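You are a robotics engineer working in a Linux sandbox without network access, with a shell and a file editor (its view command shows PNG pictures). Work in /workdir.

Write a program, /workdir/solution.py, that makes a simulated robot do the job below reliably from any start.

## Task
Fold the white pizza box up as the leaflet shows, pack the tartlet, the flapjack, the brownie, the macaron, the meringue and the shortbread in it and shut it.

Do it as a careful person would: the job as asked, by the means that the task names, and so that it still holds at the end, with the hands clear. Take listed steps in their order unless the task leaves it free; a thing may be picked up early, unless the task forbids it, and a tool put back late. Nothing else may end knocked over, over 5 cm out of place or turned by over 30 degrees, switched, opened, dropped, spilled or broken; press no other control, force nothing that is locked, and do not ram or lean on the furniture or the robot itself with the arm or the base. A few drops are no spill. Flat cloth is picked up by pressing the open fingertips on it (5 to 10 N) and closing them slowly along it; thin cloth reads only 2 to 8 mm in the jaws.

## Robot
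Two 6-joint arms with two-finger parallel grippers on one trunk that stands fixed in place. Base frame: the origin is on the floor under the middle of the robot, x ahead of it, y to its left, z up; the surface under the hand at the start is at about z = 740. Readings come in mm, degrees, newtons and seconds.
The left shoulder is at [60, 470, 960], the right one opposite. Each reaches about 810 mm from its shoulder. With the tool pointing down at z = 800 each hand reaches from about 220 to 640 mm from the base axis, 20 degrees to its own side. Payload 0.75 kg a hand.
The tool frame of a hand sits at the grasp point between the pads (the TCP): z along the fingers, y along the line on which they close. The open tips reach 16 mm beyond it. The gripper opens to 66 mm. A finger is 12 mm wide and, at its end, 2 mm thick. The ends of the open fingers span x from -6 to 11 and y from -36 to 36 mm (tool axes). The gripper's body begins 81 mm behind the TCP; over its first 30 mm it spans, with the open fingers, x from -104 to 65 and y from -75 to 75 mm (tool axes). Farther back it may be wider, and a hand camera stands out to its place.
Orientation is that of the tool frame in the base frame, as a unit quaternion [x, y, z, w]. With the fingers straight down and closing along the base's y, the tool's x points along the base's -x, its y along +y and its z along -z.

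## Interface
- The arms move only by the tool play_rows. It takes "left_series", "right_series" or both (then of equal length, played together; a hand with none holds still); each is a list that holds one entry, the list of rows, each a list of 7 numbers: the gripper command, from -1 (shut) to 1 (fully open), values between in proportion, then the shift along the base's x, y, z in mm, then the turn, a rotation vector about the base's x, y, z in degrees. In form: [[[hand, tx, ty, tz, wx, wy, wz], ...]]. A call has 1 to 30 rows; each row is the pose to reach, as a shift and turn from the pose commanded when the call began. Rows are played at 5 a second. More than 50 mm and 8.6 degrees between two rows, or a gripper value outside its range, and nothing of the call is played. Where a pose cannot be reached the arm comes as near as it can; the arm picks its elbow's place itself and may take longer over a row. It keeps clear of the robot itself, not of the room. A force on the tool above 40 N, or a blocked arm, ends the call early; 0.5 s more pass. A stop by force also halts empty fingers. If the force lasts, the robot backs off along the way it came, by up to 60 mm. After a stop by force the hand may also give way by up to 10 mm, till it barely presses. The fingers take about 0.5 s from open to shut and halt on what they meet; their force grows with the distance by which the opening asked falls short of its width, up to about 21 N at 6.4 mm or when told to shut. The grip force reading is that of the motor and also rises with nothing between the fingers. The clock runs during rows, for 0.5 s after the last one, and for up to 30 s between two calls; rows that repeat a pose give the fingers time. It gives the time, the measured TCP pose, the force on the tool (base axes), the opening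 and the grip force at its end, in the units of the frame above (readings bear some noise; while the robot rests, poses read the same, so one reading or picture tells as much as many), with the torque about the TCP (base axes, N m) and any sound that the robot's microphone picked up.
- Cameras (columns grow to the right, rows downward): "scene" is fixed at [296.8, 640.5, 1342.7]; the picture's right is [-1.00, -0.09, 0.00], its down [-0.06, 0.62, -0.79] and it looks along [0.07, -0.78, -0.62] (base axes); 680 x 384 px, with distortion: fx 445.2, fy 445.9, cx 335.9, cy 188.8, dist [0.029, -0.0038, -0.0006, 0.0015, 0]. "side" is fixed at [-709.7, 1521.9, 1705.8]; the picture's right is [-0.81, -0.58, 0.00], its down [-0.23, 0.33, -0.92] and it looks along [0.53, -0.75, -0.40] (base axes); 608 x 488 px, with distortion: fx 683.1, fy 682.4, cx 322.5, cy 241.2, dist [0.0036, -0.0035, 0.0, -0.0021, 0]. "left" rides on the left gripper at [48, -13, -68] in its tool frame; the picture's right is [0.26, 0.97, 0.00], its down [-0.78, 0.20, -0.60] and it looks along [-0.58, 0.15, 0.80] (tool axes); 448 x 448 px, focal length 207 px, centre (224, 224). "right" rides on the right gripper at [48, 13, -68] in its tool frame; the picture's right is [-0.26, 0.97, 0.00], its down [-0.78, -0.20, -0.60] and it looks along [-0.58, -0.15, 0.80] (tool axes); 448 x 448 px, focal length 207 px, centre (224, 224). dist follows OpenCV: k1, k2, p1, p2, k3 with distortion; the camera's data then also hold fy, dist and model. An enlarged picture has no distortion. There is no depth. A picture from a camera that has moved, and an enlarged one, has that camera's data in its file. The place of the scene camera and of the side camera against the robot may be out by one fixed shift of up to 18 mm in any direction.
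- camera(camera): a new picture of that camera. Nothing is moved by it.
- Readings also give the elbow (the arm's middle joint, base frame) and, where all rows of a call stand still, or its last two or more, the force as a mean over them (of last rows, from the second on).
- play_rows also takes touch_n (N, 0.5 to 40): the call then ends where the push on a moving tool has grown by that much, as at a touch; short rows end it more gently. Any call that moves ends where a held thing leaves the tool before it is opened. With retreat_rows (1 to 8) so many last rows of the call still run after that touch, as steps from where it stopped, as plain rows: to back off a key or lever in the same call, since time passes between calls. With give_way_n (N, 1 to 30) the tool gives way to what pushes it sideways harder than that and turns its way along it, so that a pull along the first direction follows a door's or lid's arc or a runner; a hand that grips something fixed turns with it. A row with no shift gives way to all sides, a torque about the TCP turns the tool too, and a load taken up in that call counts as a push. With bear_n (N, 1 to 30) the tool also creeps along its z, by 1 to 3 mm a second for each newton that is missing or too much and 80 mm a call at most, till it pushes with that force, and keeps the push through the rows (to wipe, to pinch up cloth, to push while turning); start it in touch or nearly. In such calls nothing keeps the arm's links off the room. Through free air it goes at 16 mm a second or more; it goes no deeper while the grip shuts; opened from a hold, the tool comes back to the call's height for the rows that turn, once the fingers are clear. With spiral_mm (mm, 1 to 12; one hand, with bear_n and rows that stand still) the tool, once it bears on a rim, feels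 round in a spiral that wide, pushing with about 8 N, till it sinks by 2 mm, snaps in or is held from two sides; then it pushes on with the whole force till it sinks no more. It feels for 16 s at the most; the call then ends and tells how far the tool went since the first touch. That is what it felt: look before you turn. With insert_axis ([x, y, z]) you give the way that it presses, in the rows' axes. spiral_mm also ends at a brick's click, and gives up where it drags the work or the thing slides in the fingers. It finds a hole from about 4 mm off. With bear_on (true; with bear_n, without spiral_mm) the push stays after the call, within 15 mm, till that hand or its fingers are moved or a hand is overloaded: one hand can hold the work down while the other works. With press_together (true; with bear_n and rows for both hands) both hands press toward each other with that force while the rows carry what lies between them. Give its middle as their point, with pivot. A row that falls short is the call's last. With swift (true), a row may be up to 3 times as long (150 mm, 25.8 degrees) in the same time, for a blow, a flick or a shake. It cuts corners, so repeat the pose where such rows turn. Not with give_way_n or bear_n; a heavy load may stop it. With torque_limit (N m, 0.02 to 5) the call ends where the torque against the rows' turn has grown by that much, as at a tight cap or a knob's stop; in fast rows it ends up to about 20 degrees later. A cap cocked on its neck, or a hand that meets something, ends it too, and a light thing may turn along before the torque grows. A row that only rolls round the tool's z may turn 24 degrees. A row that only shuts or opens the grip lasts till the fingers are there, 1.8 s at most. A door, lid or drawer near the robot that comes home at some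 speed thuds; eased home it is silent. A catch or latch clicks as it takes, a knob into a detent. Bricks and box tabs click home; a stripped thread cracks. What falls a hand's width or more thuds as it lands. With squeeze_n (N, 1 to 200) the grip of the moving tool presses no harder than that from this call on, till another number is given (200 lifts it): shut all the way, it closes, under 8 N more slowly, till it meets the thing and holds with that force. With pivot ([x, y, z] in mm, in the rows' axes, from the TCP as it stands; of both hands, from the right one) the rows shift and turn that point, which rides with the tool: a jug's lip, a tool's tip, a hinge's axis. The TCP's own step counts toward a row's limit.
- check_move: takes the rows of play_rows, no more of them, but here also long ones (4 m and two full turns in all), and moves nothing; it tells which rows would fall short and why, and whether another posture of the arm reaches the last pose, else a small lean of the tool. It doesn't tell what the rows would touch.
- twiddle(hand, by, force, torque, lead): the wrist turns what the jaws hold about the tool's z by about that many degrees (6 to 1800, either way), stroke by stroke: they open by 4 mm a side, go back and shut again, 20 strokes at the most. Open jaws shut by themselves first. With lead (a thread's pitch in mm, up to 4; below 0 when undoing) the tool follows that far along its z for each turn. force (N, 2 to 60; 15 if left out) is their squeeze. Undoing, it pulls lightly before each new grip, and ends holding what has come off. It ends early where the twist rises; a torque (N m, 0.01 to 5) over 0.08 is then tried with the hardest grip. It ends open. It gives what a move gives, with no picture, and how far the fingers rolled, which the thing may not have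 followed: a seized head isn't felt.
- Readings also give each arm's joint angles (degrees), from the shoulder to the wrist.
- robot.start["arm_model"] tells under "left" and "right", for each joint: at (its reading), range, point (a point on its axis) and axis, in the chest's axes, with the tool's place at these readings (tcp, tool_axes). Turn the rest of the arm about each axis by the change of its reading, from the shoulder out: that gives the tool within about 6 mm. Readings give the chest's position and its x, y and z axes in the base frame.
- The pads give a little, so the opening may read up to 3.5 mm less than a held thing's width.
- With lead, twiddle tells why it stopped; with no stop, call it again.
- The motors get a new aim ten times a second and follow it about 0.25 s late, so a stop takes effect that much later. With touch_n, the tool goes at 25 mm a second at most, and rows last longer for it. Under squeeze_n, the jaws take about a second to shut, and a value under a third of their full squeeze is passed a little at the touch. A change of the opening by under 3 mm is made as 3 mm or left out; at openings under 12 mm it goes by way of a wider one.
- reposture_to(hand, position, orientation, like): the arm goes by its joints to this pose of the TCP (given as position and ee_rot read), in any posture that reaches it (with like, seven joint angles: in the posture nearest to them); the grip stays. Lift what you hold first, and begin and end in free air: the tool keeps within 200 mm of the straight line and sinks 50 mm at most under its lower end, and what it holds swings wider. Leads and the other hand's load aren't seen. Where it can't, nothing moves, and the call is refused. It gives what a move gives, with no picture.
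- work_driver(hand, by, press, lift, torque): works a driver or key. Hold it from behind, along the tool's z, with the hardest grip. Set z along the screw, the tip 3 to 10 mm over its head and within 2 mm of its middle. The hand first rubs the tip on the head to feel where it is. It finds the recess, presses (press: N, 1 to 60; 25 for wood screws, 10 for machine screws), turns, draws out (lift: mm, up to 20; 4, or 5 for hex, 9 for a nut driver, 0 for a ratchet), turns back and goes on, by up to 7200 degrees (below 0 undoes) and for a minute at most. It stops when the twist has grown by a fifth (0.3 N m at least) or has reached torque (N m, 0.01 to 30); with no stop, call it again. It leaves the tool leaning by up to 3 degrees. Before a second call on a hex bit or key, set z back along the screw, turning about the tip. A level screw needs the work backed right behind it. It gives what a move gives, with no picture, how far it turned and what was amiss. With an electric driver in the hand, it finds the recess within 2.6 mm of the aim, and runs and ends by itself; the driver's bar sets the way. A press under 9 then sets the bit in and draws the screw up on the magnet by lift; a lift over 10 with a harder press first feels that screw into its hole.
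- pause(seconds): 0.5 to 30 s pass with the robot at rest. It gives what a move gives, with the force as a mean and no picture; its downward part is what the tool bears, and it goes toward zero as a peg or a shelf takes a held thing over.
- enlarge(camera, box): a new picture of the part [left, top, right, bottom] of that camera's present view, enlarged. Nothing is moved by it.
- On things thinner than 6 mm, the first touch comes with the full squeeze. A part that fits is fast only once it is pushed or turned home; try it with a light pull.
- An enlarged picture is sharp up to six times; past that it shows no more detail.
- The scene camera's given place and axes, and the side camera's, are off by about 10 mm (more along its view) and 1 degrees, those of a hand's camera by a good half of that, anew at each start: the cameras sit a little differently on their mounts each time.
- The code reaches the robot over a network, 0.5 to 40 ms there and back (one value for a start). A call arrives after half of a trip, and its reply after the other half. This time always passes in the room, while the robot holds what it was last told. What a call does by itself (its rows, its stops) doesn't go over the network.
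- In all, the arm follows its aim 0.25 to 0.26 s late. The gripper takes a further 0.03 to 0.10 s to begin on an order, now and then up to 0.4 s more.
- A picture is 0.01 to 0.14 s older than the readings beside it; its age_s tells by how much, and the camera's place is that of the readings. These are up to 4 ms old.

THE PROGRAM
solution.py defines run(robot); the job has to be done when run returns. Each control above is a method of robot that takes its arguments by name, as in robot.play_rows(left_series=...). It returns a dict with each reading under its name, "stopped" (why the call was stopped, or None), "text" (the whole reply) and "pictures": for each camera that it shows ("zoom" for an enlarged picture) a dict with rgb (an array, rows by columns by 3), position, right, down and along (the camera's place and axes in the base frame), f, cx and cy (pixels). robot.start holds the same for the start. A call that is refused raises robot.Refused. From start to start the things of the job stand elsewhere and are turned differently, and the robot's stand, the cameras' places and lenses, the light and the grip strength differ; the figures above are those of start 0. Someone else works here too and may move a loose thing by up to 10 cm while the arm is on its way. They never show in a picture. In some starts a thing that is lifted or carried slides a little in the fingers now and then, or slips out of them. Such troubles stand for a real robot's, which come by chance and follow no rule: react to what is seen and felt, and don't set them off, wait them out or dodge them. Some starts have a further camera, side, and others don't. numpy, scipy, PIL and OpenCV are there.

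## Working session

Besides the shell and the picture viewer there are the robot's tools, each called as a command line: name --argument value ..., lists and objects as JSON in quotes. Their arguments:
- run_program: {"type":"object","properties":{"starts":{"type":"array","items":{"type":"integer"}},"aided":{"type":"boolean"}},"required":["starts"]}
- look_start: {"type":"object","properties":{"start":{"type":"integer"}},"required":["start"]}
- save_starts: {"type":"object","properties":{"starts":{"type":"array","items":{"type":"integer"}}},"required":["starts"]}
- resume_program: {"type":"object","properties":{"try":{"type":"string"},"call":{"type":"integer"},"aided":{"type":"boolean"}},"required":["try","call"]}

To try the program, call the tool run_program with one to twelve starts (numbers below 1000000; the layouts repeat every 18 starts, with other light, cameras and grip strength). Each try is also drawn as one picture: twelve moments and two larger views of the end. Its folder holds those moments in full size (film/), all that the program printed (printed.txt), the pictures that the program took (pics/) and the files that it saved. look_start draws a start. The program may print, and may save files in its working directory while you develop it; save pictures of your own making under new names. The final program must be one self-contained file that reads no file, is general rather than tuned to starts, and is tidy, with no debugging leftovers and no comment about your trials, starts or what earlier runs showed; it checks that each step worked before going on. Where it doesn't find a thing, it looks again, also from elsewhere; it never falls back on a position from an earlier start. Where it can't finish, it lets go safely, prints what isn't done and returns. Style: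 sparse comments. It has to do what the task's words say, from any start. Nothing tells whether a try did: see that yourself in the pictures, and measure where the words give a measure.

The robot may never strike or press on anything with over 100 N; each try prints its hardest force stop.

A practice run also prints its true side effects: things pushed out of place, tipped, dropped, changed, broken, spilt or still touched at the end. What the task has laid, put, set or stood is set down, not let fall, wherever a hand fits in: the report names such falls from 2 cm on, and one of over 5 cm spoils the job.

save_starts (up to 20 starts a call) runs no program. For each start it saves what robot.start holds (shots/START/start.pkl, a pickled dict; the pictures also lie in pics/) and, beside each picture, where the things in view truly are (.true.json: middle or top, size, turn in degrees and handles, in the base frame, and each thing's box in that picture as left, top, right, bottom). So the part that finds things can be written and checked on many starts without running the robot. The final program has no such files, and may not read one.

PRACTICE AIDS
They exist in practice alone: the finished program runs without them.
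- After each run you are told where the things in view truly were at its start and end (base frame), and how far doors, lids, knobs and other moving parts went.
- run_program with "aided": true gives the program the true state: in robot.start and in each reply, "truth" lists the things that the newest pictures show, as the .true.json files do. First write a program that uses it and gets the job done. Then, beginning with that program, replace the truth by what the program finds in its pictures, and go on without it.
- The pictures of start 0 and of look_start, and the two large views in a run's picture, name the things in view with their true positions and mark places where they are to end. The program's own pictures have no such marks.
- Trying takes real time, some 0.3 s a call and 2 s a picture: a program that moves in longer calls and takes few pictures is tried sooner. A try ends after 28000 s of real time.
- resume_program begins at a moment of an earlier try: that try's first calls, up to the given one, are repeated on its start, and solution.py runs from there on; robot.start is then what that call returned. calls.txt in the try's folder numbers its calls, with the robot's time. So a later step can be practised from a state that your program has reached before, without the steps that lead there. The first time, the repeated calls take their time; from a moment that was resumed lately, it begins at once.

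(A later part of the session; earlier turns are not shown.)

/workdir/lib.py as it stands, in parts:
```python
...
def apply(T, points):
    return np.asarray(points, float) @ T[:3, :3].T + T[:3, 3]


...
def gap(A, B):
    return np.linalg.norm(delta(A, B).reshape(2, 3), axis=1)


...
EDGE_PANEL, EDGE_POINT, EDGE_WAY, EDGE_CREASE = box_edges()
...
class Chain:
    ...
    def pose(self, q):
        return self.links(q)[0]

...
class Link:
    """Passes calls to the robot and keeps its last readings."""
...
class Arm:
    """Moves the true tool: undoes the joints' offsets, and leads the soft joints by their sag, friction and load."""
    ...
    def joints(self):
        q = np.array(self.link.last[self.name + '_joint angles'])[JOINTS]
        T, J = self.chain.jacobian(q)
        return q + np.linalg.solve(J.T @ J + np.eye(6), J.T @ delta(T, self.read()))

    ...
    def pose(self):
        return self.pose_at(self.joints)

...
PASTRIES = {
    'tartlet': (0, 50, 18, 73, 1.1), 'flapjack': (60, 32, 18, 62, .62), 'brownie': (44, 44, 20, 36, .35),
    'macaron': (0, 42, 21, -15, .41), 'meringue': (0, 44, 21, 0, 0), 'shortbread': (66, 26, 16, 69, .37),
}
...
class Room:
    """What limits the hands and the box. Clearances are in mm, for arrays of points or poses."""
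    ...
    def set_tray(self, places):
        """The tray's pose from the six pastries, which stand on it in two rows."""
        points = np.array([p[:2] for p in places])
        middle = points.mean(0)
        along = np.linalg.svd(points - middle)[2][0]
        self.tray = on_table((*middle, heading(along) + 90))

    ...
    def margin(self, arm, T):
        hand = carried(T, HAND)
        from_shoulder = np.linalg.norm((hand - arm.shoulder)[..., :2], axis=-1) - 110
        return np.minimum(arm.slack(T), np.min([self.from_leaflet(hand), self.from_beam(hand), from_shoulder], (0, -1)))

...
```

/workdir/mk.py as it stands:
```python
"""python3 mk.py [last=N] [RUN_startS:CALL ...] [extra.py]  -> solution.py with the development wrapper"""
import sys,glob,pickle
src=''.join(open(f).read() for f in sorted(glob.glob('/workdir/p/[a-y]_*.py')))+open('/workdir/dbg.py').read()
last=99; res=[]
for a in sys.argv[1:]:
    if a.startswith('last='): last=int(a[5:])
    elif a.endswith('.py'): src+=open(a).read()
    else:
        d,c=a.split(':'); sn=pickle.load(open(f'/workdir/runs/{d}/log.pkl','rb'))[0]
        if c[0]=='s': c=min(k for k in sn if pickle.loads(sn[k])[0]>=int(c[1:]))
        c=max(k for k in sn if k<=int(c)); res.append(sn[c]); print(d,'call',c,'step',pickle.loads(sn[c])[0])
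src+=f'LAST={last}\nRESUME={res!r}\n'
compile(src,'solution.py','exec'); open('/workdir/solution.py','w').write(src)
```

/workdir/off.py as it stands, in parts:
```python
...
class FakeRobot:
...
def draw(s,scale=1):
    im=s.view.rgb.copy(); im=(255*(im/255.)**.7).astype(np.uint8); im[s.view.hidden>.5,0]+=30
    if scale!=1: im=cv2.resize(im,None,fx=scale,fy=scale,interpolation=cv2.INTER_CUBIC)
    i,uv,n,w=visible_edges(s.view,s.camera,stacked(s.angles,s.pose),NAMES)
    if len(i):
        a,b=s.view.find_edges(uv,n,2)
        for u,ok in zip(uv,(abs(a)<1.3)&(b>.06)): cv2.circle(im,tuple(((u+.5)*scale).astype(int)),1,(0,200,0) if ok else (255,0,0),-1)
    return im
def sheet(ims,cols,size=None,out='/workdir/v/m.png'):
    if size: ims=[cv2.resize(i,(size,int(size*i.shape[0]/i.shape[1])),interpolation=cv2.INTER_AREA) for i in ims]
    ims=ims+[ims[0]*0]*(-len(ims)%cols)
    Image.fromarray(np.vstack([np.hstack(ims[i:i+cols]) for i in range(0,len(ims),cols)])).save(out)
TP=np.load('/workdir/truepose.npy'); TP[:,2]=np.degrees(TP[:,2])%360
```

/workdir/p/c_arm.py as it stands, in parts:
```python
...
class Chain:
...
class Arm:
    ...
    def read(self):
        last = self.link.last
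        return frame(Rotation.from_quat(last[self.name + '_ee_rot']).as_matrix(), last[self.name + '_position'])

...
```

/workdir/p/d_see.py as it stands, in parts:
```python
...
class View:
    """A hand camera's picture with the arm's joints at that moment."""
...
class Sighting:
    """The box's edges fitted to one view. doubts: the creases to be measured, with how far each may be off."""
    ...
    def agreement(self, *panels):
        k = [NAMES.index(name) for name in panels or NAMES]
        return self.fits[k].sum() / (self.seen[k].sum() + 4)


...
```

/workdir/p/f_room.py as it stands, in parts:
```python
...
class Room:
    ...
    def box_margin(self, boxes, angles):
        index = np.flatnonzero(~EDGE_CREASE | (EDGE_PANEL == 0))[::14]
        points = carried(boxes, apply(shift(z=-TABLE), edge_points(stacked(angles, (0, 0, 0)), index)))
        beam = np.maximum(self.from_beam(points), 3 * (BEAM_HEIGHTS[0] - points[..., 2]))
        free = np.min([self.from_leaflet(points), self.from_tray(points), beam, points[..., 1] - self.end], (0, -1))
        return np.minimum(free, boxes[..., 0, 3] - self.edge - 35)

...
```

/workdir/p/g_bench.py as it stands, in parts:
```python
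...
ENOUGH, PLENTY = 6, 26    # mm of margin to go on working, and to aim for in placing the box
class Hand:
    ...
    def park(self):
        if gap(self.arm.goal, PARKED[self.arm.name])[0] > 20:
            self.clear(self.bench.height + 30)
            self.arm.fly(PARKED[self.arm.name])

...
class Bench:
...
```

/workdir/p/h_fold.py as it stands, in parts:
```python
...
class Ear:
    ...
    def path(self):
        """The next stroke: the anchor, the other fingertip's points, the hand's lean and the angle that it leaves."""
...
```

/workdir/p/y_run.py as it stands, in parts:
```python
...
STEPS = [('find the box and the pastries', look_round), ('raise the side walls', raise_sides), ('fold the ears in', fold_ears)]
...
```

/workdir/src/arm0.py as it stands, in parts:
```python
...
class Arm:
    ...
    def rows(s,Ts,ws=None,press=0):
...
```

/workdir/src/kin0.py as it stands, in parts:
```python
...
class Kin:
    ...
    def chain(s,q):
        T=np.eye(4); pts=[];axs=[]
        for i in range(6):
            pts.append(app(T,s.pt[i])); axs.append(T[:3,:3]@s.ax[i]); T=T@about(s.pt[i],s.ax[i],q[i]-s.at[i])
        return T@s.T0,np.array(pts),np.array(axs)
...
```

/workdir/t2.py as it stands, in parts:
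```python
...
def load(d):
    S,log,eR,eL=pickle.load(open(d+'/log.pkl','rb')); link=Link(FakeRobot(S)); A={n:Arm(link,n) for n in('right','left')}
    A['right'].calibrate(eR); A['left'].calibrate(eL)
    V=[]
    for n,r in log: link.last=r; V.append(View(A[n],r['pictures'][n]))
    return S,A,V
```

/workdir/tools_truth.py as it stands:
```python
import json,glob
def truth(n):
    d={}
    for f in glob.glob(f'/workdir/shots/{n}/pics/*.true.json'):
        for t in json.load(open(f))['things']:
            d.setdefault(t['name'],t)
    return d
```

```bash
cd /workdir; cat > dry.py <<'E'
"""kinematic dry run: python3 dry.py 0 4 10"""
from off import *
import lib
from tools_truth import truth
ROOM={0:(656,270),2:(704,318),4:(588,210),5:(528,150),7:(594,216),8:(600,212),10:(492,110),13:(564,174),14:(554,165),16:(546,174)}
try: ROOM2=pickle.load(open('rooms.pkl','rb'))
except Exception: ROOM2={}
class Stat: t=0; worst={}; tag=''
def setq(arm,q):
    T=arm.chain.pose(q); l=arm.link.last
    l[arm.name+'_joint angles']=np.insert(q,2,0); l[arm.name+'_position']=T[:3,3]; l[arm.name+'_ee_rot']=Rotation.from_matrix(T[:3,:3]).as_quat()
def send(self,rows,options):
    Stat.t+=.2*len(rows)+.5; setq(self,self.planned); self.command=rows[-1][0]
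    self.link.last[self.name+'_width']=self.opening if self.opening>0 else Stat.held; self.link.last[self.name+'_ft_force']=[0,0,18]
Arm.send=send; Stat.held=2.8
_play=Arm.play
def play(self,poses,*a,**k):
    r=_play(self,poses,*a,**k); self.trim[:]=0
    m=Stat.bench.room.margin(self,np.array(poses)).min(); e=gap(self.pose,poses[-1])
    key=(Stat.tag,self.name[0]); w=Stat.worst.get(key,(99,0,0)); Stat.worst[key]=(min(w[0],m),max(w[1],e[0]),max(w[2],abs(self.joints[5])))
    return r
Arm.play=play
def call(self,control,**k):
    Stat.t+=k.get('seconds',1); return self.last
Link.__call__=call
def sight(self,hand,*a,**k):
    Stat.t+=1.5; self.doubts={k:1 for k in self.doubts}; self.seen_at=hand.arm.goal; self.pose_doubt=(6,2)
Bench.sight=sight
_move=Bench.move_box
def move(self,grip,target): print('   ',Stat.tag,'move',self.pose.round(),'->',target,grip[:3,3]); t=Stat.tag; Stat.tag='move'; _move(self,grip,target); Stat.tag=t
Bench.move_box=move
_ready=Bench.ready
def ready(self,hand,lookout,needs,*a,**k):
    _ready(self,hand,lookout,needs,*a,**k); m=self.margin(needs,self.box); b=self.room.box_margin(self.box,self.angles)
    if min(m,b+5)<=ENOUGH and (Stat.tag,round(m)) not in Stat.said:
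        Stat.said.add((Stat.tag,round(m))); print('   ',Stat.tag,'TIGHT',[round(self.margin([n],self.box)) for n in needs],'box %.0f'%b)
Bench.ready=ready
for cls in (Flap,Ear):
    def wrapf(f):
        def g(self,*a): Stat.tag=self.name; return f(self,*a)
        return g
    cls.fold=wrapf(cls.fold)
def setup(n):
    S=pickle.load(open(f'shots/{n}/start.pkl','rb')); b=Bench(FakeRobot(S)); b.link.last=dict(S); b.pose=TP[n].copy(); b.room=Room(b.pose); Stat.bench=b
    x=apply(b.box,EDGE_POINT)[:,0]; b.room.foot,b.room.edge=ROOM.get(n,(x.max()+25,x.min()-20)); b.room.span=60
    if n in ROOM2: b.room.__dict__.update(ROOM2[n])
    T=truth(n); b.pastries={k:np.r_[T[k]['centre'][:2],T[k]['yaw']] for k in PASTRIES}; b.room.set_tray(b.pastries.values())
    Stat.t=0; Stat.worst={}; Stat.said=set(); return b
if __name__=='__main__':
    for n in map(int,sys.argv[1:]):
        b=setup(n); t=time.time(); print(n,b.pose,'foot',b.room.foot,'edge',b.room.edge); b.left.park()
        for name,step in STEPS[1:]:
            Stat.tag=step.__name__; step(b)
        print('    sim %.0f s, cpu %.0f s'%(Stat.t,time.time()-t),{k:np.round(v).astype(int).tolist() for k,v in Stat.worst.items() if v[0]<0 or v[1]>1 or v[2]>165})
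E
python3 dry.py 0 2 4 5 10 2>&1 | tail -50
```

```text
0 [ 452.1 -228.   185.4] foot 656 edge 270
    sim 327 s, cpu 1 s {}
2 [ 505.  -362.6  153.4] foot 704 edge 318
    far front ear move [ 505. -363.  153.] -> [ 490. -360.  168.] [103.   0.  30.]
    sim 336 s, cpu 2 s {}
4 [ 428.4 -202.1  190.6] foot 588 edge 210
    near wall move [ 428. -202.  191.] -> [ 390.  -190.   190.6] [  0.  -10.    2.8]
    sim 336 s, cpu 2 s {}
5 [ 307.6 -118.3  186.4] foot 528 edge 150
    near wall move [ 308. -118.  186.] -> [ 390. -140.  174.] [-103.   55.   30.]
    far front ear move [ 390. -140.  174.] -> [ 360. -160.  180.] [-103.   55.   30.]
    sim 344 s, cpu 3 s {('near wall', 'r'): [-3, 0, 55]}
10 [ 266.9 -232.8  172.8] foot 492 edge 110
    near wall move [ 267. -233.  173.] -> [ 340. -260.  180.] [-103.    0.   30.]
    near wall move [ 340. -260.  180.] -> [ 380. -280.  174.] [-103.   55.   30.]
    near wall TIGHT [3, 73, 64, 64] box -4
    near front ear move [ 380. -280.  174.] -> [ 340. -310.  174.] [103.   0.  30.]
    far front ear move [ 340. -310.  174.] -> [ 320. -320.  180.] [-103.    0.   30.]
    near back ear move [ 320. -320.  180.] -> [ 360. -320.  174.] [103.   0.  30.]
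    sim 369 s, cpu 11 s {('move', 'r'): [-21, 0, 68], ('near wall', 'r'): [-12, 0, 70]}
```

```bash
cd /workdir; python3 mk.py
```

```text
(no output)
```

run_program --starts '[0,4,13]' --aided true

```text
start 0: the program ran to its end; ended at 520 s after 381 calls; force stops 0; side effects: none; picture: runs/086_start0/film.png
truly, at the start (base frame, mm): white pizza box middle [452.0, -228.0, 741.0], turned -175.0 degrees; tartlet middle [434.0, 248.0, 753.0], turned -114.0 degrees; white pizza box inside top [452.0, -230.0, 743.0], turned -175.0 degrees; flapjack middle [395.0, 176.0, 753.0], turned -30.0 degrees; brownie middle [510.0, 208.0, 754.0], turned -123.0 degrees; macaron middle [471.0, 135.0, 754.0], turned -111.0 degrees; meringue middle [586.0, 167.0, 754.0], turned -25.0 degrees; shortbread middle [547.0, 95.0, 752.0], turned -32.0 degrees; white pizza box right front ear middle [315.0, -108.0, 741.0], turned to -0.0 degrees (shut 90.0, open 0.0); white pizza box right side middle [327.0, -240.0, 741.0], turned to 0.0 degrees (shut 90.0, open 0.0); white pizza box front wall middle [440.0, -98.0, 741.0], turned to -0.0 degrees (shut 90.0, open 0.0); small baking tray middle [490.0, 171.0, 744.0], turned -118.0 degrees; white pizza box wall top middle [437.0, -70.0, 741.0], turned to 0.0 degrees (shut 90.0, open 0.0); white pizza box inner wall middle [435.0, -44.0, 741.0], turned to 0.0 degrees (shut 90.0, open 0.0); white pizza box right back ear middle [339.0, -369.0, 741.0], turned to 0.0 degrees (shut 90.0, open 0.0); white pizza box left front ear middle [564.0, -84.0, 741.0], turned to -0.0 degrees (shut 90.0, open 0.0)
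truly, at the end (base frame, mm): white pizza box middle [385.0, -221.0, 741.0], turned 177.0 degrees; tartlet middle [434.0, 248.0, 753.0], turned -114.0 degrees; white pizza box inside top [385.0, -223.0, 743.0], turned 177.0 degrees; flapjack middle [395.0, 176.0, 753.0], turned -30.0 degrees; brownie middle [510.0, 208.0, 754.0], turned -123.0 degrees; macaron middle [471.0, 135.0, 754.0], turned -111.0 degrees; meringue middle [586.0, 167.0, 754.0], turned -25.0 degrees; shortbread middle [547.0, 95.0, 752.0], turned -32.0 degrees; white pizza box right front ear middle [314.0, -113.0, 771.0], turned to 89.9 degrees (shut 90.0, open 0.0); white pizza box front wall middle [392.0, -90.0, 742.0], turned to 0.0 degrees (shut 90.0, open 0.0); white pizza box wall top middle [394.0, -63.0, 742.0], turned to -0.0 degrees (shut 90.0, open 0.0); white pizza box right side middle [279.0, -215.0, 765.0], turned to 79.3 degrees (shut 90.0, open 0.0); white pizza box inner wall middle [395.0, -36.0, 742.0], turned to -0.0 degrees (shut 90.0, open 0.0); white pizza box left front ear middle [500.0, -95.0, 765.0], turned to -8.8 degrees (shut 90.0, open 0.0); white pizza box left side middle [487.0, -227.0, 766.0], turned to 86.7 degrees (shut 90.0, open 0.0); white pizza box right back ear middle [268.0, -344.0, 765.0], turned to -6.0 degrees (shut 90.0, open 0.0)
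truly, parts that move: white pizza box right front ear turns from 90 (shut) to 0 (open) degrees: -0 at the start, -20.5 to 150.6 on the way, 89.9 at the end; white pizza box right side turns from 90 (shut) to 0 (open) degrees: 0 at the start, 0 to 143.6 on the way, 79.3 at the end; white pizza box front wall turns from 90 (shut) to 0 (open) degrees: -0 at the start, -0 to 0.5 on the way, 0 at the end; white pizza box wall top turns from 90 (shut) to 0 (open) degrees: 0 at the start, -0.1 to 0 on the way, -0 at the end; white pizza box inner wall turns from 90 (shut) to 0 (open) degrees: 0 at the start, 0 to 0 on the way, -0 at the end; white pizza box right back ear turns from 90 (shut) to 0 (open) degrees: 0 at the start, -20.4 to 0.1 on the way, -6 at the end; white pizza box left front ear turns from 90 (shut) to 0 (open) degrees: -0 at the start, -27.4 to 0.2 on the way, -8.8 at the end; white pizza box back wall turns from 90 (shut) to 0 (open) degrees: -0 at the start, -0 to 0.4 on the way, 0 at the end
4 262s see r [ 421 -215  180] d [ 2.5  1.3 -0.2] ag 0.96/148 nwa 85.1~3.0(84.4) fwa 1.0~1.6(0.6)
#226 279s   bite far wall tilt 25 w 0.0 x -28.7 extra 5
#231 286s see r [ 425 -209  179] d [ 4.   5.8 -0.8] ag 0.98/158 nwa 85.1~3.0(84.3) fwa 9.3~1.8(8.4)
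#240 299s   bite far wall tilt 38 w 44.5 x -23.1 extra 7
#245 305s see r [ 410 -205  177] d [-15.2   3.6  -1.9] ag 0.97/172 nwa 85.1~3.0(84.0) fwa 19.6~1.7(19.4)
#254 317s   bite far wall tilt 38 w 41.0 x -16.7 extra 9
#259 323s see r [ 396 -204  176] d [-13.7   1.2  -1.6] ag 0.95/117 nwa 85.1~3.0(83.9) fwa 30.3~1.4(29.4)
#268 336s   bite far wall tilt 38 w 2.2 x -13.7 extra 5
#273 343s see r [ 393 -202  175] d [-3.2  2.  -0.4] ag 0.96/97 nwa 85.2~3.0(83.7) fwa 69.1~0.9(69.1)
#284 362s   overbend far wall top 150 150
#287 365s see r [ 391 -202  175] d [-2.2  0.1 -0.1] ag 0.96/96 nwa 85.2~3.0(83.7) fwa 82.0~0.8(82.3)
#298 384s   overbend far wall top 160 160
#301 387s see r [ 392 -203  175] d [ 1.1 -0.8  0.1] ag 0.66/88 nwa 85.2~3.0(83.7) fwa 97.3~0.5(87.0)
#301 387s == fold the ears in
#304 390s see r [ 391 -202  175] d [-1.4  0.2  0.2] ag 0.74/161 nwa 82.0~0.6(83.7) fwa 97.3~1.0(87.0)
#315 409s see r [ 391 -206  175] d [ 0.4 -3.3 -0.1] ag 0.72/179 nwa 81.5~0.4(84.8) fwa 97.4~1.0(86.9) nfea 38.0~14.0(39.2)
#326 427s see r [ 389 -208  176] d [-1.8 -2.   0.3] ag 0.77/180 fwa 97.4~1.0(86.9) nfea 70.0~14.0(68.6)
#337 445s see r [ 389 -211  176] d [-0.7 -3.1  0. ] ag 0.74/166 fwa 97.3~1.0(86.8) nfea 90.0~14.0(84.3)
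#348 464s see r [ 389 -214  176] d [ 0.3 -3.1  0.2] ag 0.68/183 fwa 97.3~1.0(86.8) nfea 102.6~11.1(88.8)
#359 482s see r [ 390 -217  176] d [ 1.3 -3.   0.2] ag 0.74/165 fwa 97.3~1.0(86.8) nfea 90.0~14.0(89.9)
#370 501s see r [ 391 -220  176] d [ 0.5 -2.9  0.1] ag 0.74/170 fwa 97.3~1.0(86.8) nfea 100.0~14.0(89.9)
#381 520s see r [ 391 -223  177] d [ 0.3 -3.3  0.3] ag 0.70/177 fwa 97.3~1.0(86.7) nfea 102.5~14.0(89.9)
#381 520s EXC Traceback (most recent call last):
  File "solution.py", line 1492, in run
    say('==', STEPS[D.step][0]); STEPS[D.step][1](D.bench)
                                 ~~~~~~~~~~~~~~~~^^^^^^^^^
  File "solution.py", line 1402, in fold_ears
    Ear(bench, name).fold([need for later in EARS[k:] for need in Ear(bench, later).needs])
    ~~~~~~~~~~~~~~~~~~~~~^^^^^^^^^^^^^^^^^^^^^^^^^^^^^^^^^^^^^^^^^^^^^^^^^^^^^^^^^^^^^^^^^^
  File "solution.py", line 1379, in fold
    raise Failed(f'the {self.name} would not stay folded')
<run_path>.Failed: the near front ear would not stay folded

start 4: the program ran to its end; ended at 775 s after 578 calls; force stops 4, the hardest at 50 N; side effects: none; picture: runs/086_start4/film.png
truly, at the start (base frame, mm): white pizza box middle [428.0, -202.0, 741.0], turned -169.0 degrees; tartlet middle [379.0, 247.0, 753.0], turned -175.0 degrees; white pizza box inside top [429.0, -204.0, 743.0], turned -169.0 degrees; flapjack middle [297.0, 246.0, 753.0], turned -91.0 degrees; brownie middle [379.0, 161.0, 754.0], turned 176.0 degrees; macaron middle [297.0, 160.0, 754.0], turned -172.0 degrees; meringue middle [380.0, 75.0, 754.0], turned -86.0 degrees; shortbread middle [298.0, 74.0, 752.0], turned -93.0 degrees; small baking tray middle [338.0, 160.0, 744.0], turned -179.0 degrees; white pizza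 box right front ear middle [281.0, -95.0, 741.0], turned to -0.0 degrees (shut 90.0, open 0.0); white pizza box wall top middle [399.0, -47.0, 741.0], turned to 0.0 degrees (shut 90.0, open 0.0); white pizza box inner wall middle [394.0, -20.0, 741.0], turned to 0.0 degrees (shut 90.0, open 0.0); white pizza box front wall middle [404.0, -74.0, 741.0], turned to -0.0 degrees (shut 90.0, open 0.0); white pizza box right side middle [305.0, -225.0, 741.0], turned to 0.0 degrees (shut 90.0, open 0.0); white pizza box left front ear middle [527.0, -49.0, 741.0], turned to -0.0 degrees (shut 90.0, open 0.0); white pizza box left side middle [552.0, -179.0, 741.0], turned to 0.0 degrees (shut 90.0, open 0.0)
truly, at the end (base frame, mm): white pizza box middle [400.0, -215.0, 741.0], turned 176.0 degrees; tartlet middle [379.0, 247.0, 753.0], turned -175.0 degrees; white pizza box inside top [400.0, -217.0, 743.0], turned 176.0 degrees; flapjack middle [297.0, 246.0, 753.0], turned -91.0 degrees; brownie middle [379.0, 161.0, 754.0], turned 176.0 degrees; macaron middle [297.0, 160.0, 754.0], turned -172.0 degrees; meringue middle [380.0, 75.0, 754.0], turned -86.0 degrees; shortbread middle [298.0, 74.0, 752.0], turned -93.0 degrees; white pizza box left back ear middle [512.0, -348.0, 763.0], turned to -41.5 degrees (shut 90.0, open 0.0); white pizza box back wall middle [390.0, -346.0, 742.0], turned to 0.0 degrees (shut 90.0, open 0.0); white pizza box left side middle [504.0, -223.0, 766.0], turned to 83.8 degrees (shut 90.0, open 0.0); white pizza box left lid wing middle [496.0, -483.0, 742.0], turned to 0.1 degrees (shut 90.0, open 0.0); white pizza box lid middle [380.0, -471.0, 742.0], turned to -0.1 degrees (shut 90.0, open 0.0); white pizza box right back ear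 middle [281.0, -337.0, 764.0], turned to -6.6 degrees (shut 90.0, open 0.0); white pizza box right side middle [294.0, -207.0, 765.0], turned to 78.9 degrees (shut 90.0, open 0.0); box leaflet middle [685.0, -186.0, 873.0], turned -83.0 degrees
truly, parts that move: white pizza box right front ear turns from 90 (shut) to 0 (open) degrees: -0 at the start, -22.7 to -0 on the way, -5.7 at the end; white pizza box wall top turns from 90 (shut) to 0 (open) degrees: 0 at the start, -0.1 to 0 on the way, 0 at the end; white pizza box inner wall turns from 90 (shut) to 0 (open) degrees: 0 at the start, -0.1 to 0 on the way, -0 at the end; white pizza box front wall turns from 90 (shut) to 0 (open) degrees: -0 at the start, -0 to 4.2 on the way, 0.4 at the end; white pizza box right side turns from 90 (shut) to 0 (open) degrees: 0 at the start, 0 to 144.4 on the way, 78.9 at the end; white pizza box left front ear turns from 90 (shut) to 0 (open) degrees: -0 at the start, -77.8 to 0.3 on the way, -33.3 at the end; white pizza box left side turns from 90 (shut) to 0 (open) degrees: 0 at the start, 0 to 161.1 on the way, 83.8 at the end; white pizza box back wall turns from 90 (shut) to 0 (open) degrees: -0 at the start, -0.3 to 0.3 on the way, 0 at the end
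0.73/269 nwa 90.2~1.0(78.9) fwa 91.3~0.9(81.5) nfea 94.1~0.8(-5.6) ffea 33.2~0.9(-32.2)
#474 615s see r [ 374 -254  174] d [-0.1 -0.4  0.1] ag 0.73/269 nwa 90.1~1.0(78.9) fwa 91.3~0.9(81.5) nfea 93.9~0.8(-5.6) ffea 33.2~0.9(-32.2)
#483 624s see r [ 374 -254  174] d [ 0.   0.1 -0. ] ag 0.73/269 nwa 90.1~1.0(78.9) fwa 91.2~0.9(81.5) nfea 93.6~0.8(-5.6) ffea 33.2~0.9(-32.2)
#500 649s see r [ 376 -257  174] d [ 1.6 -3.7 -0.3] ag 0.73/266 nwa 90.1~1.0(78.9) fwa 91.1~1.0(83.5) nfea 93.4~0.8(-5.7) ffea 98.5~1.2(-32.9)
#503 652s see r [ 385 -257  172] d [ 9.4  0.3 -1.8] ag 0.62/54 nwa 90.1~1.0(78.9) fwa 90.9~1.0(83.5) nfea 93.4~1.0(-5.7) ffea 98.5~1.2(-32.9)
#507 657s STOP stopped in row 5 (right hand): the force on the tool passed its limit at 50 N (the reading
#513 662s see r [ 386 -260  172] d [ 0.9 -2.7  0. ] ag 0.75/59 nwa 90.1~1.0(78.9) fwa 90.4~0.9(82.0) nfea 93.4~1.0(-5.7) ffea 98.5~1.2(-33.1) fbea 91.5~25.0(-41.4)
#524 681s see r [ 380 -253  174] d [-5.7  6.9  1.9] ag 0.81/66 nwa 90.1~1.0(78.9) fwa 90.4~1.0(83.8) nfea 93.4~1.0(-5.7) ffea 98.5~1.2(-33.2) fbea 90.0~14.0(-41.5)
#535 700s see r [ 385 -247  174] d [4.4 5.9 0. ] ag 0.82/64 nwa 90.1~1.0(78.9) fwa 90.4~1.0(83.8) nfea 93.4~1.0(-5.7) ffea 98.5~1.2(-33.2) fbea 90.0~14.0(-41.5)
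#546 719s see r [ 388 -243  174] d [2.8 4.  0.1] ag 0.83/61 nwa 90.1~1.0(78.9) fwa 90.4~1.0(83.8) nfea 93.4~1.0(-5.7) ffea 98.5~1.2(-33.2) fbea 90.0~14.0(-41.5)
#556 737s see r [ 392 -237  174] d [ 4.1  5.9 -0.5] ag 0.81/64 nwa 90.1~1.0(78.9) fwa 90.4~1.0(83.8) nfea 93.4~1.0(-5.7) ffea 98.5~1.2(-33.2) fbea 90.0~14.0(-41.5)
#567 756s see r [ 394 -231  174] d [2.1 6.1 0.4] ag 0.81/64 nwa 90.1~1.0(78.9) fwa 90.4~1.0(83.8) nfea 93.4~1.0(-5.7) ffea 98.5~1.2(-33.3) fbea 90.0~14.0(-41.5)
#578 775s see r [ 404 -228  173] d [ 9.8  2.7 -0.9] ag 0.77/61 nwa 90.1~1.0(78.9) fwa 90.0~0.9(83.8) nfea 93.4~1.0(-5.7) ffea 98.5~1.2(-33.3) fbea 90.0~14.0(-41.5)
#578 775s EXC Traceback (most recent call last):
  File "solution.py", line 1492, in run
    say('==', STEPS[D.step][0]); STEPS[D.step][1](D.bench)
                                 ~~~~~~~~~~~~~~~~^^^^^^^^^
  File "solution.py", line 1402, in fold_ears
    Ear(bench, name).fold([need for later in EARS[k:] for need in Ear(bench, later).needs])
    ~~~~~~~~~~~~~~~~~~~~~^^^^^^^^^^^^^^^^^^^^^^^^^^^^^^^^^^^^^^^^^^^^^^^^^^^^^^^^^^^^^^^^^^
  File "solution.py", line 1379, in fold
    raise Failed(f'the {self.name} would not stay folded')
<run_path>.Failed: the far back ear would not stay folded

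start 13: the program ran to its end; ended at 649 s after 455 calls; force stops 0; side effects: none; picture: runs/086_start13/film.png
truly, at the start (base frame, mm): white pizza box middle [361.0, -262.0, 741.0], turned 168.0 degrees; tartlet middle [532.0, 112.0, 753.0], turned 102.0 degrees; white pizza box inside top [360.0, -264.0, 743.0], turned 168.0 degrees; flapjack middle [520.0, 193.0, 753.0], turned -174.0 degrees; brownie middle [447.0, 100.0, 754.0], turned 93.0 degrees; macaron middle [435.0, 181.0, 754.0], turned 105.0 degrees; meringue middle [362.0, 87.0, 754.0], turned -169.0 degrees; shortbread middle [350.0, 168.0, 752.0], turned -176.0 degrees; white pizza box front wall middle [388.0, -134.0, 741.0], turned to -0.0 degrees (shut 90.0, open 0.0); white pizza box wall top middle [394.0, -107.0, 741.0], turned to 0.0 degrees (shut 90.0, open 0.0); small baking tray middle [441.0, 140.0, 744.0], turned 98.0 degrees; white pizza box inner wall middle [399.0, -81.0, 741.0], turned to 0.0 degrees (shut 90.0, open 0.0); white pizza box right front ear middle [266.0, -106.0, 741.0], turned to -0.0 degrees (shut 90.0, open 0.0); white pizza box left front ear middle [511.0, -159.0, 741.0], turned to -0.0 degrees (shut 90.0, open 0.0); white pizza box right side middle [238.0, -236.0, 741.0], turned to 0.0 degrees (shut 90.0, open 0.0); white pizza box left side middle [484.0, -288.0, 741.0], turned to 0.0 degrees (shut 90.0, open 0.0)
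truly, at the end (base frame, mm): white pizza box middle [394.0, -329.0, 741.0], turned 179.0 degrees; tartlet middle [532.0, 112.0, 753.0], turned 102.0 degrees; white pizza box inside top [394.0, -331.0, 743.0], turned 179.0 degrees; flapjack middle [520.0, 193.0, 753.0], turned -174.0 degrees; brownie middle [447.0, 100.0, 754.0], turned 93.0 degrees; macaron middle [435.0, 181.0, 754.0], turned 105.0 degrees; meringue middle [362.0, 87.0, 754.0], turned -169.0 degrees; shortbread middle [350.0, 168.0, 752.0], turned -176.0 degrees; white pizza box right back ear middle [313.0, -434.0, 770.0], turned to 84.1 degrees (shut 90.0, open 0.0); white pizza box back wall middle [392.0, -460.0, 741.0], turned to 0.0 degrees (shut 90.0, open 0.0); white pizza box right side middle [288.0, -327.0, 765.0], turned to 79.1 degrees (shut 90.0, open 0.0); white pizza box left back ear middle [472.0, -437.0, 770.0], turned to 83.2 degrees (shut 90.0, open 0.0); white pizza box right lid wing middle [274.0, -587.0, 742.0], turned to 0.2 degrees (shut 90.0, open 0.0); white pizza box lid middle [390.0, -586.0, 741.0], turned to -0.0 degrees (shut 90.0, open 0.0); white pizza box left side middle [500.0, -331.0, 765.0], turned to 79.7 degrees (shut 90.0, open 0.0); white pizza box right front ear middle [319.0, -223.0, 771.0], turned to 86.4 degrees (shut 90.0, open 0.0)
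truly, parts that move: white pizza box front wall turns from 90 (shut) to 0 (open) degrees: -0 at the start, -0 to 0.6 on the way, 0.6 at the end; white pizza box wall top turns from 90 (shut) to 0 (open) degrees: 0 at the start, -0.1 to 0.2 on the way, 0.2 at the end; white pizza box inner wall turns from 90 (shut) to 0 (open) degrees: 0 at the start, 0 to 0 on the way, -0 at the end; white pizza box right front ear turns from 90 (shut) to 0 (open) degrees: -0 at the start, -20.1 to 146.6 on the way, 86.4 at the end; white pizza box left front ear turns from 90 (shut) to 0 (open) degrees: -0 at the start, -43.7 to 115.1 on the way, 65.7 at the end; white pizza box right side turns from 90 (shut) to 0 (open) degrees: 0 at the start, 0 to 145.2 on the way, 79.1 at the end; white pizza box left side turns from 90 (shut) to 0 (open) degrees: 0 at the start, 0 to 152.5 on the way, 79.7 at the end; white pizza box back wall turns from 90 (shut) to 0 (open) degrees: -0 at the start, -0.1 to 1.2 on the way, 0 at the end
 ag 0.90/115 nwa 66.3~0.9(66.5)
#287 378s   overbend near wall top 150 150
#290 380s see r [ 417 -351  180] d [ 3.1 -1.5 -0.7] ag 0.92/112 nwa 71.8~0.9(72.4)
#300 399s   overbend near wall top 160 160
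#303 401s see r [ 417 -351  180] d [-0.8 -0.1  0. ] ag 0.62/101 nwa 89.4~0.6(84.3)
#303 401s == fold the ears in
#306 405s see r [ 418 -350  180] d [1.5 1.  0. ] ag 0.67/213 nwa 88.9~0.5(84.3)
#316 423s see r [ 419 -353  180] d [ 1.  -2.4 -0.1] ag 0.79/209 nwa 88.8~0.4(84.4) nfea 34.6~4.6(39.1)
#326 440s see r [ 419 -356  180] d [ 0.1 -3.7  0.4] ag 0.80/203 nwa 89.2~0.4(81.9) nfea 90.0~14.0(68.6)
#337 459s see r [ 418 -360  181] d [-1.1 -4.2  0.4] ag 0.78/197 nwa 89.0~0.4(80.1) nfea 95.0~14.0(84.4)
#348 477s see r [ 417 -365  181] d [-0.6 -4.3  0.4] ag 0.80/201 nwa 88.8~0.4(78.4) nfea 97.4~1.1(87.1)
#351 480s see r [ 421 -365  182] d [ 3.9 -0.2  0.9] ag 0.70/76 nwa 88.8~1.0(78.4) nfea 97.4~1.1(87.1)
#362 499s see r [ 421 -366  182] d [-0.8 -1.3 -0.4] ag 0.92/83 nwa 88.8~1.0(78.4) nfea 97.4~1.1(86.9) ffea 37.5~0.7(37.2)
#362 499s MOVE [ 421. -366.  182.] -> [ 390.  -340.   181.8] grip [103.   0.  30.]
#372 513s see r [ 392 -336  183] d [1.6 3.5 1.5] ag 0.93/76 nwa 88.8~1.0(84.5) nfea 97.4~1.1(86.9)
#383 531s see r [ 399 -341  184] d [ 7.4 -5.   0.5] ag 0.73/84 fwa 90.1~0.9(85.8) nwa 88.8~1.0(84.4) nfea 97.4~1.1(86.7) ffea 65.7~0.6(66.0)
#386 534s see r [ 399 -339  181] d [ 0.4  2.3 -2.7] ag 0.72/68 fwa 89.7~0.9(85.8) nwa 88.8~1.0(84.4) nfea 97.4~1.1(86.7)
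#397 553s see r [ 393 -338  182] d [-6.2  1.5  1.3] ag 0.91/76 nwa 88.8~1.0(84.3) nfea 97.4~1.1(86.7) fbea 39.7~1.1(38.8)
#408 571s see r [ 396 -336  183] d [2.6 1.7 0.5] ag 0.82/90 nwa 88.8~1.0(84.2) nfea 97.4~1.1(86.7) fbea 69.2~0.9(69.7)
#419 590s see r [ 397 -332  183] d [1.6 3.8 0.3] ag 0.79/81 fwa 89.3~0.9(79.7) nwa 88.8~1.0(84.2) nfea 97.4~1.1(86.7) fbea 84.5~0.9(83.5)
#422 592s see r [ 397 -333  183] d [-0.2 -0.4  0. ] ag 0.79/163 fwa 89.1~1.0(79.7) nwa 88.8~0.7(84.2) nfea 97.4~1.1(86.6)
#432 611s see r [ 397 -331  183] d [-0.2  1.2 -0.4] ag 0.76/195 fwa 89.0~1.0(79.7) nwa 88.8~0.6(83.3) nfea 97.4~1.1(86.5) nbea 53.2~2.8(37.3)
#443 629s see r [ 395 -328  180] d [-1.6  3.9 -2.6] ag 0.73/211 fwa 88.9~1.0(79.7) nwa 88.6~0.9(80.7) nfea 97.4~1.1(86.4) nbea 62.8~1.2(64.7)
#454 648s see r [ 397 -325  180] d [ 2.   2.8 -0.5] ag 0.78/230 fwa 88.8~1.0(79.7) nwa 88.2~0.4(79.1) nfea 97.4~1.1(86.4) nbea 83.9~0.7(84.1)
#455 649s end {'nfea': 86.4, 'ffea': 65.7, 'nwa': 79.1, 'fwa': 79.7, 'nbea': 84.1, 'fbea': 83.2}
```

```bash
cd /workdir; cat > rl.py <<'E'
"""replay helpers for logged runs"""
from off import *
import os
def loadrun(d):
    d='/workdir/runs/'+d; snaps,looks,calls=pickle.load(open(d+'/log.pkl','rb')); out={}
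    for n,name,q,w,truth,things in looks:
        if n-1 not in snaps: continue
        step,_,arms,rest,room,last=pickle.loads(snaps[n-1])
        out[n]=types.SimpleNamespace(n=n,name=name,step=step,arms=arms,rest=rest,room=room,last=last,truth=truth,things=things,dir=d)
    return out
def mkview(o):
    link=types.SimpleNamespace(last=o.last); a=Arm.__new__(Arm); a.__dict__.update(o.arms[o.name]); a.link=link
    a.chain=Chain.__new__(Chain); a.chain.__dict__.update(o.arms[o.name]['chain'])
    f=glob.glob(f'{o.dir}/pics/*{o.n:03d}_{o.name}.png'); f=[x for x in f if int(os.path.basename(x).split('_')[0])==o.n][0]
    import json; j=json.load(open(f[:-3]+'json'))
    return View(a,dict(rgb=np.array(Image.open(f).convert('RGB')),f=j['f'],cx=j['cx'],cy=j['cy']))
E
cat > t10.py <<'E'
from rl import *
ims=[]
for d,ns in (('086_start0',(301,315,337)),('086_start13',(303,326,432))):
    L=loadrun(d)
    for n in ns:
        o=L[n]; v=mkview(o); s=Sighting(v,o.rest['pose'],{**o.rest['angles'],**o.truth},{},(6,2)); print(n,s.pose,s.agreement(),s.seen,s.fits)
        ims.append(draw(s,1.5)[:520])
sheet(ims,3)
E
python3 t10.py
```

```text
Traceback (most recent call last):
  File "/workdir/t10.py", line 6, in <module>
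    o=L[n]; v=mkview(o); s=Sighting(v,o.rest['pose'],{**o.rest['angles'],**o.truth},{},(6,2)); print(n,s.pose,s.agreement(),s.seen,s.fits)
              ~~~~~~^^^
  File "/workdir/rl.py", line 14, in mkview
    f=glob.glob(f'{o.dir}/pics/*{o.n:03d}_{o.name}.png'); f=[x for x in f if int(os.path.basename(x).split('_')[0])==o.n][0]
                                                            ~~~~~~~~~~~~~~~~~~~~~~~~~~~~~~~~~~~~~~~~~~~~~~~~~~~~~~~~~~~~~^^^
IndexError: list index out of range
```

```bash
cd /workdir; ls runs/086_start0/pics | grep png | tr '\n' ' '; sed -n 295,303p runs/086_start0/calls.txt; cat runs/086_start0/pics/$(ls runs/086_start0/pics | grep json | tail -1) | head -30; cat runs/086_start0/printed.txt | head -30
```

```text
000_left.png 000_right.png 000_scene.png 000_side.png 007_right.png 010_right.png 014_right.png 017_right.png 021_right.png 024_right.png 028_right.png 032_right.png 036_left.png 040_left.png 044_left.png 047_left.png 051_left.png 055_left.png 058_left.png 062_left.png 067_right.png 071_left.png 076_right.png 087_right.png 116_right.png 132_right.png 143_right.png 159_right.png 175_right.png 185_right.png 201_right.png 217_right.png 228_right.png 248_right.png 267_right.png 282_right.png 297_right.png 312_right.png 328_right.png 343_right.png 346_right.png 358_right.png 370_right.png 381_right.png 393_right.png 405_right.png 416_right.png 428_right.png 295 378.8 s pause
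296 382.0 s play_rows
297 382.9 s play_rows
298 384.3 s play_rows
299 385.4 s play_rows
300 386.7 s pause
301 386.7 s camera
302 388.8 s play_rows
303 390.0 s pause
{"position": [276.9, -115.8, 931.9], "right": [0.1699, 0.978, 0.1204], "down": [0.8421, -0.2076, 0.4978], "along": [0.5119, 0.0169, -0.8589], "f": 207.3, "cx": 224.0, "cy": 224.0, "age_s": 0.017}#0 0s == find the box and the pastries
#56 60s   calibrate  (array([ 459., -230.,  185.]), {'edge': 269.5, 'end': -749.39, 'foot': 686.38, 'slant': 0.13, 'span': -46.5})
#61 67s == raise the side walls
#61 67s MOVE [ 459. -230.  185.] -> [ 430.  -210.   185.5] grip [  0.  -10.    2.8]
#64 71s see r [ 459 -230  186] d [0.1 0.1 0.2] ag 0.97/140
#73 80s see r [ 435 -210  187] d [4.8 0.3 1.3] ag 0.98/182
#78 85s   feel near wall level 0.3 skew -0.1
#92 101s   bite near wall tilt 25 w 0.0 x 8.4 extra 13
#97 107s see r [ 435 -211  187] d [ 0.6 -0.9  0.6] ag 0.98/194 nwa 6.7~1.8(6.7)
#106 120s   bite near wall tilt 38 w 45.1 x -5.9 extra 4
#111 126s see r [ 443 -210  187] d [ 8.   0.3 -0.4] ag 0.98/160 nwa 18.1~1.4(18.4)
#111 126s MOVE [ 443. -210.  187.] -> [ 430. -200.  187.] grip [  0.  -10.    2.8]
#120 136s see r [ 432 -199  188] d [1.9 1.5 1.2] ag 0.98/172
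#129 148s   bite near wall tilt 38 w 41.9 x -6.2 extra 3
#134 154s see r [ 440 -198  188] d [ 8.4  0.9 -0.6] ag 0.95/143 nwa 28.2~1.2(29.1)
#143 167s   bite near wall tilt 38 w 2.6 x -1.8 extra 7
#148 173s see r [ 442 -198  188] d [ 1.3 -0.3 -0. ] ag 0.90/122 nwa 65.6~0.9(66.4)
#148 173s MOVE [ 442. -198.  188.] -> [ 430.  -190.   187.5] grip [  0.  -10.    2.8]
#157 183s see r [ 432 -188  189] d [2.2 2.5 1.1] ag 0.92/119
#168 203s   overbend near wall top 150 150
#171 206s see r [ 434 -187  189] d [2.1 0.5 0.1] ag 0.81/76 nwa 86.3~3.1(80.1)
#182 225s   overbend near wall top 154 154
#185 228s see r [ 435 -186  188] d [ 1.2  0.6 -0.4] ag 0.92/62 nwa 85.0~3.0(84.7)
#185 228s MOVE [ 435. -186.  188.] -> [ 420. -220.  180.] grip [103.   0.  30.]
#195 240s see r [ 419 -216  180] d [-1.2  4.2  0.1] ag 0.94/121 nwa 85.0~3.0(84.8)
#199 245s   feel far wall level 0.7 skew 0.3
#209 256s   bite far wall tilt 15 w 16.6 x -20.4 extra -2
#214 262s see r [ 421 -215  180] d [ 2.5  1.3 -0.2] ag 0.96/148 nwa 85.1~3.0(84.4) fwa 1.0~1.6(0.6)
#226 279s   bite far wall tilt 25 w 0.0 x -28.7 extra 5
#231 286s see r [ 425 -209  179] d [ 4.   5.8 -0.8] ag 0.98/158 nwa 85.1~3.0(84.3) fwa 9.3~1.8(8.4)
```

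```bash
cd /workdir; python3 - <<'E'
s=open('rl.py').read()
s=s.replace("    for n,name,q,w,truth,things in looks:\n","    files=sorted([f for f in glob.glob(d+'/pics/*.png') if not os.path.basename(f).startswith('000') and f[-8:] in('left.png','ight.png')],key=lambda f:int(os.path.basename(f).split('_')[0]))[-len(looks):]\n    for f,(n,name,q,w,truth,things) in zip(files,looks):\n")
s=s.replace("dir=d)","dir=d,file=f)")
i=s.index("    f=glob.glob(f'{o.dir}"); j=s.index("    import json")
s=s[:i]+"    f=o.file; assert f.endswith(o.name+'.png')\n"+s[j:]
open('rl.py','w').write(s)
E
python3 t10.py
```

```text
301 [ 389.8 -202.3  175.2] 0.92 [10  6  1 31  0  0  0  0  0  0  0 23  0  0  0] [10  4  1 31  0  0  0  0  0  0  0 23  0  0  0]
315 [ 391.9 -205.9  175.4] 0.957983193277311 [113  28   3  42   0   0   0   0   0   0   0  21  27   0   0] [107  28   3  42   0   0   0   0   0   0   0  21  27   0   0]
337 [ 388.9 -210.9  175.7] 0.9463414634146341 [58 28  3 44  0  0  0 21  0  0  0 20 27  0  0] [58 28  3 44  0  0  0 14  0  0  0 20 27  0  0]
303 [ 418.1 -350.4  180.2] 0.8928571428571429 [55  2  2 44  0  0  0  0  1  0  0  4  0  0  0] [48  2  2 44  0  0  0  0  0  0  0  4  0  0  0]
326 [ 418.4 -356.4  180.2] 0.9219512195121952 [56 28  3 46  0  0  0 21  0  0  0 19 28  0  0] [54 28  3 45  0  0  0 16  0  0  0 18 25  0  0]
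432 [ 397.1 -330.1  182.8] 0.8173076923076923 [ 0  0  0  0 23  6 18 15  0 22 46 11  0 21 42] [ 0  0  0  0 23  6 18  0  0 10 46  7  0 18 42]
```

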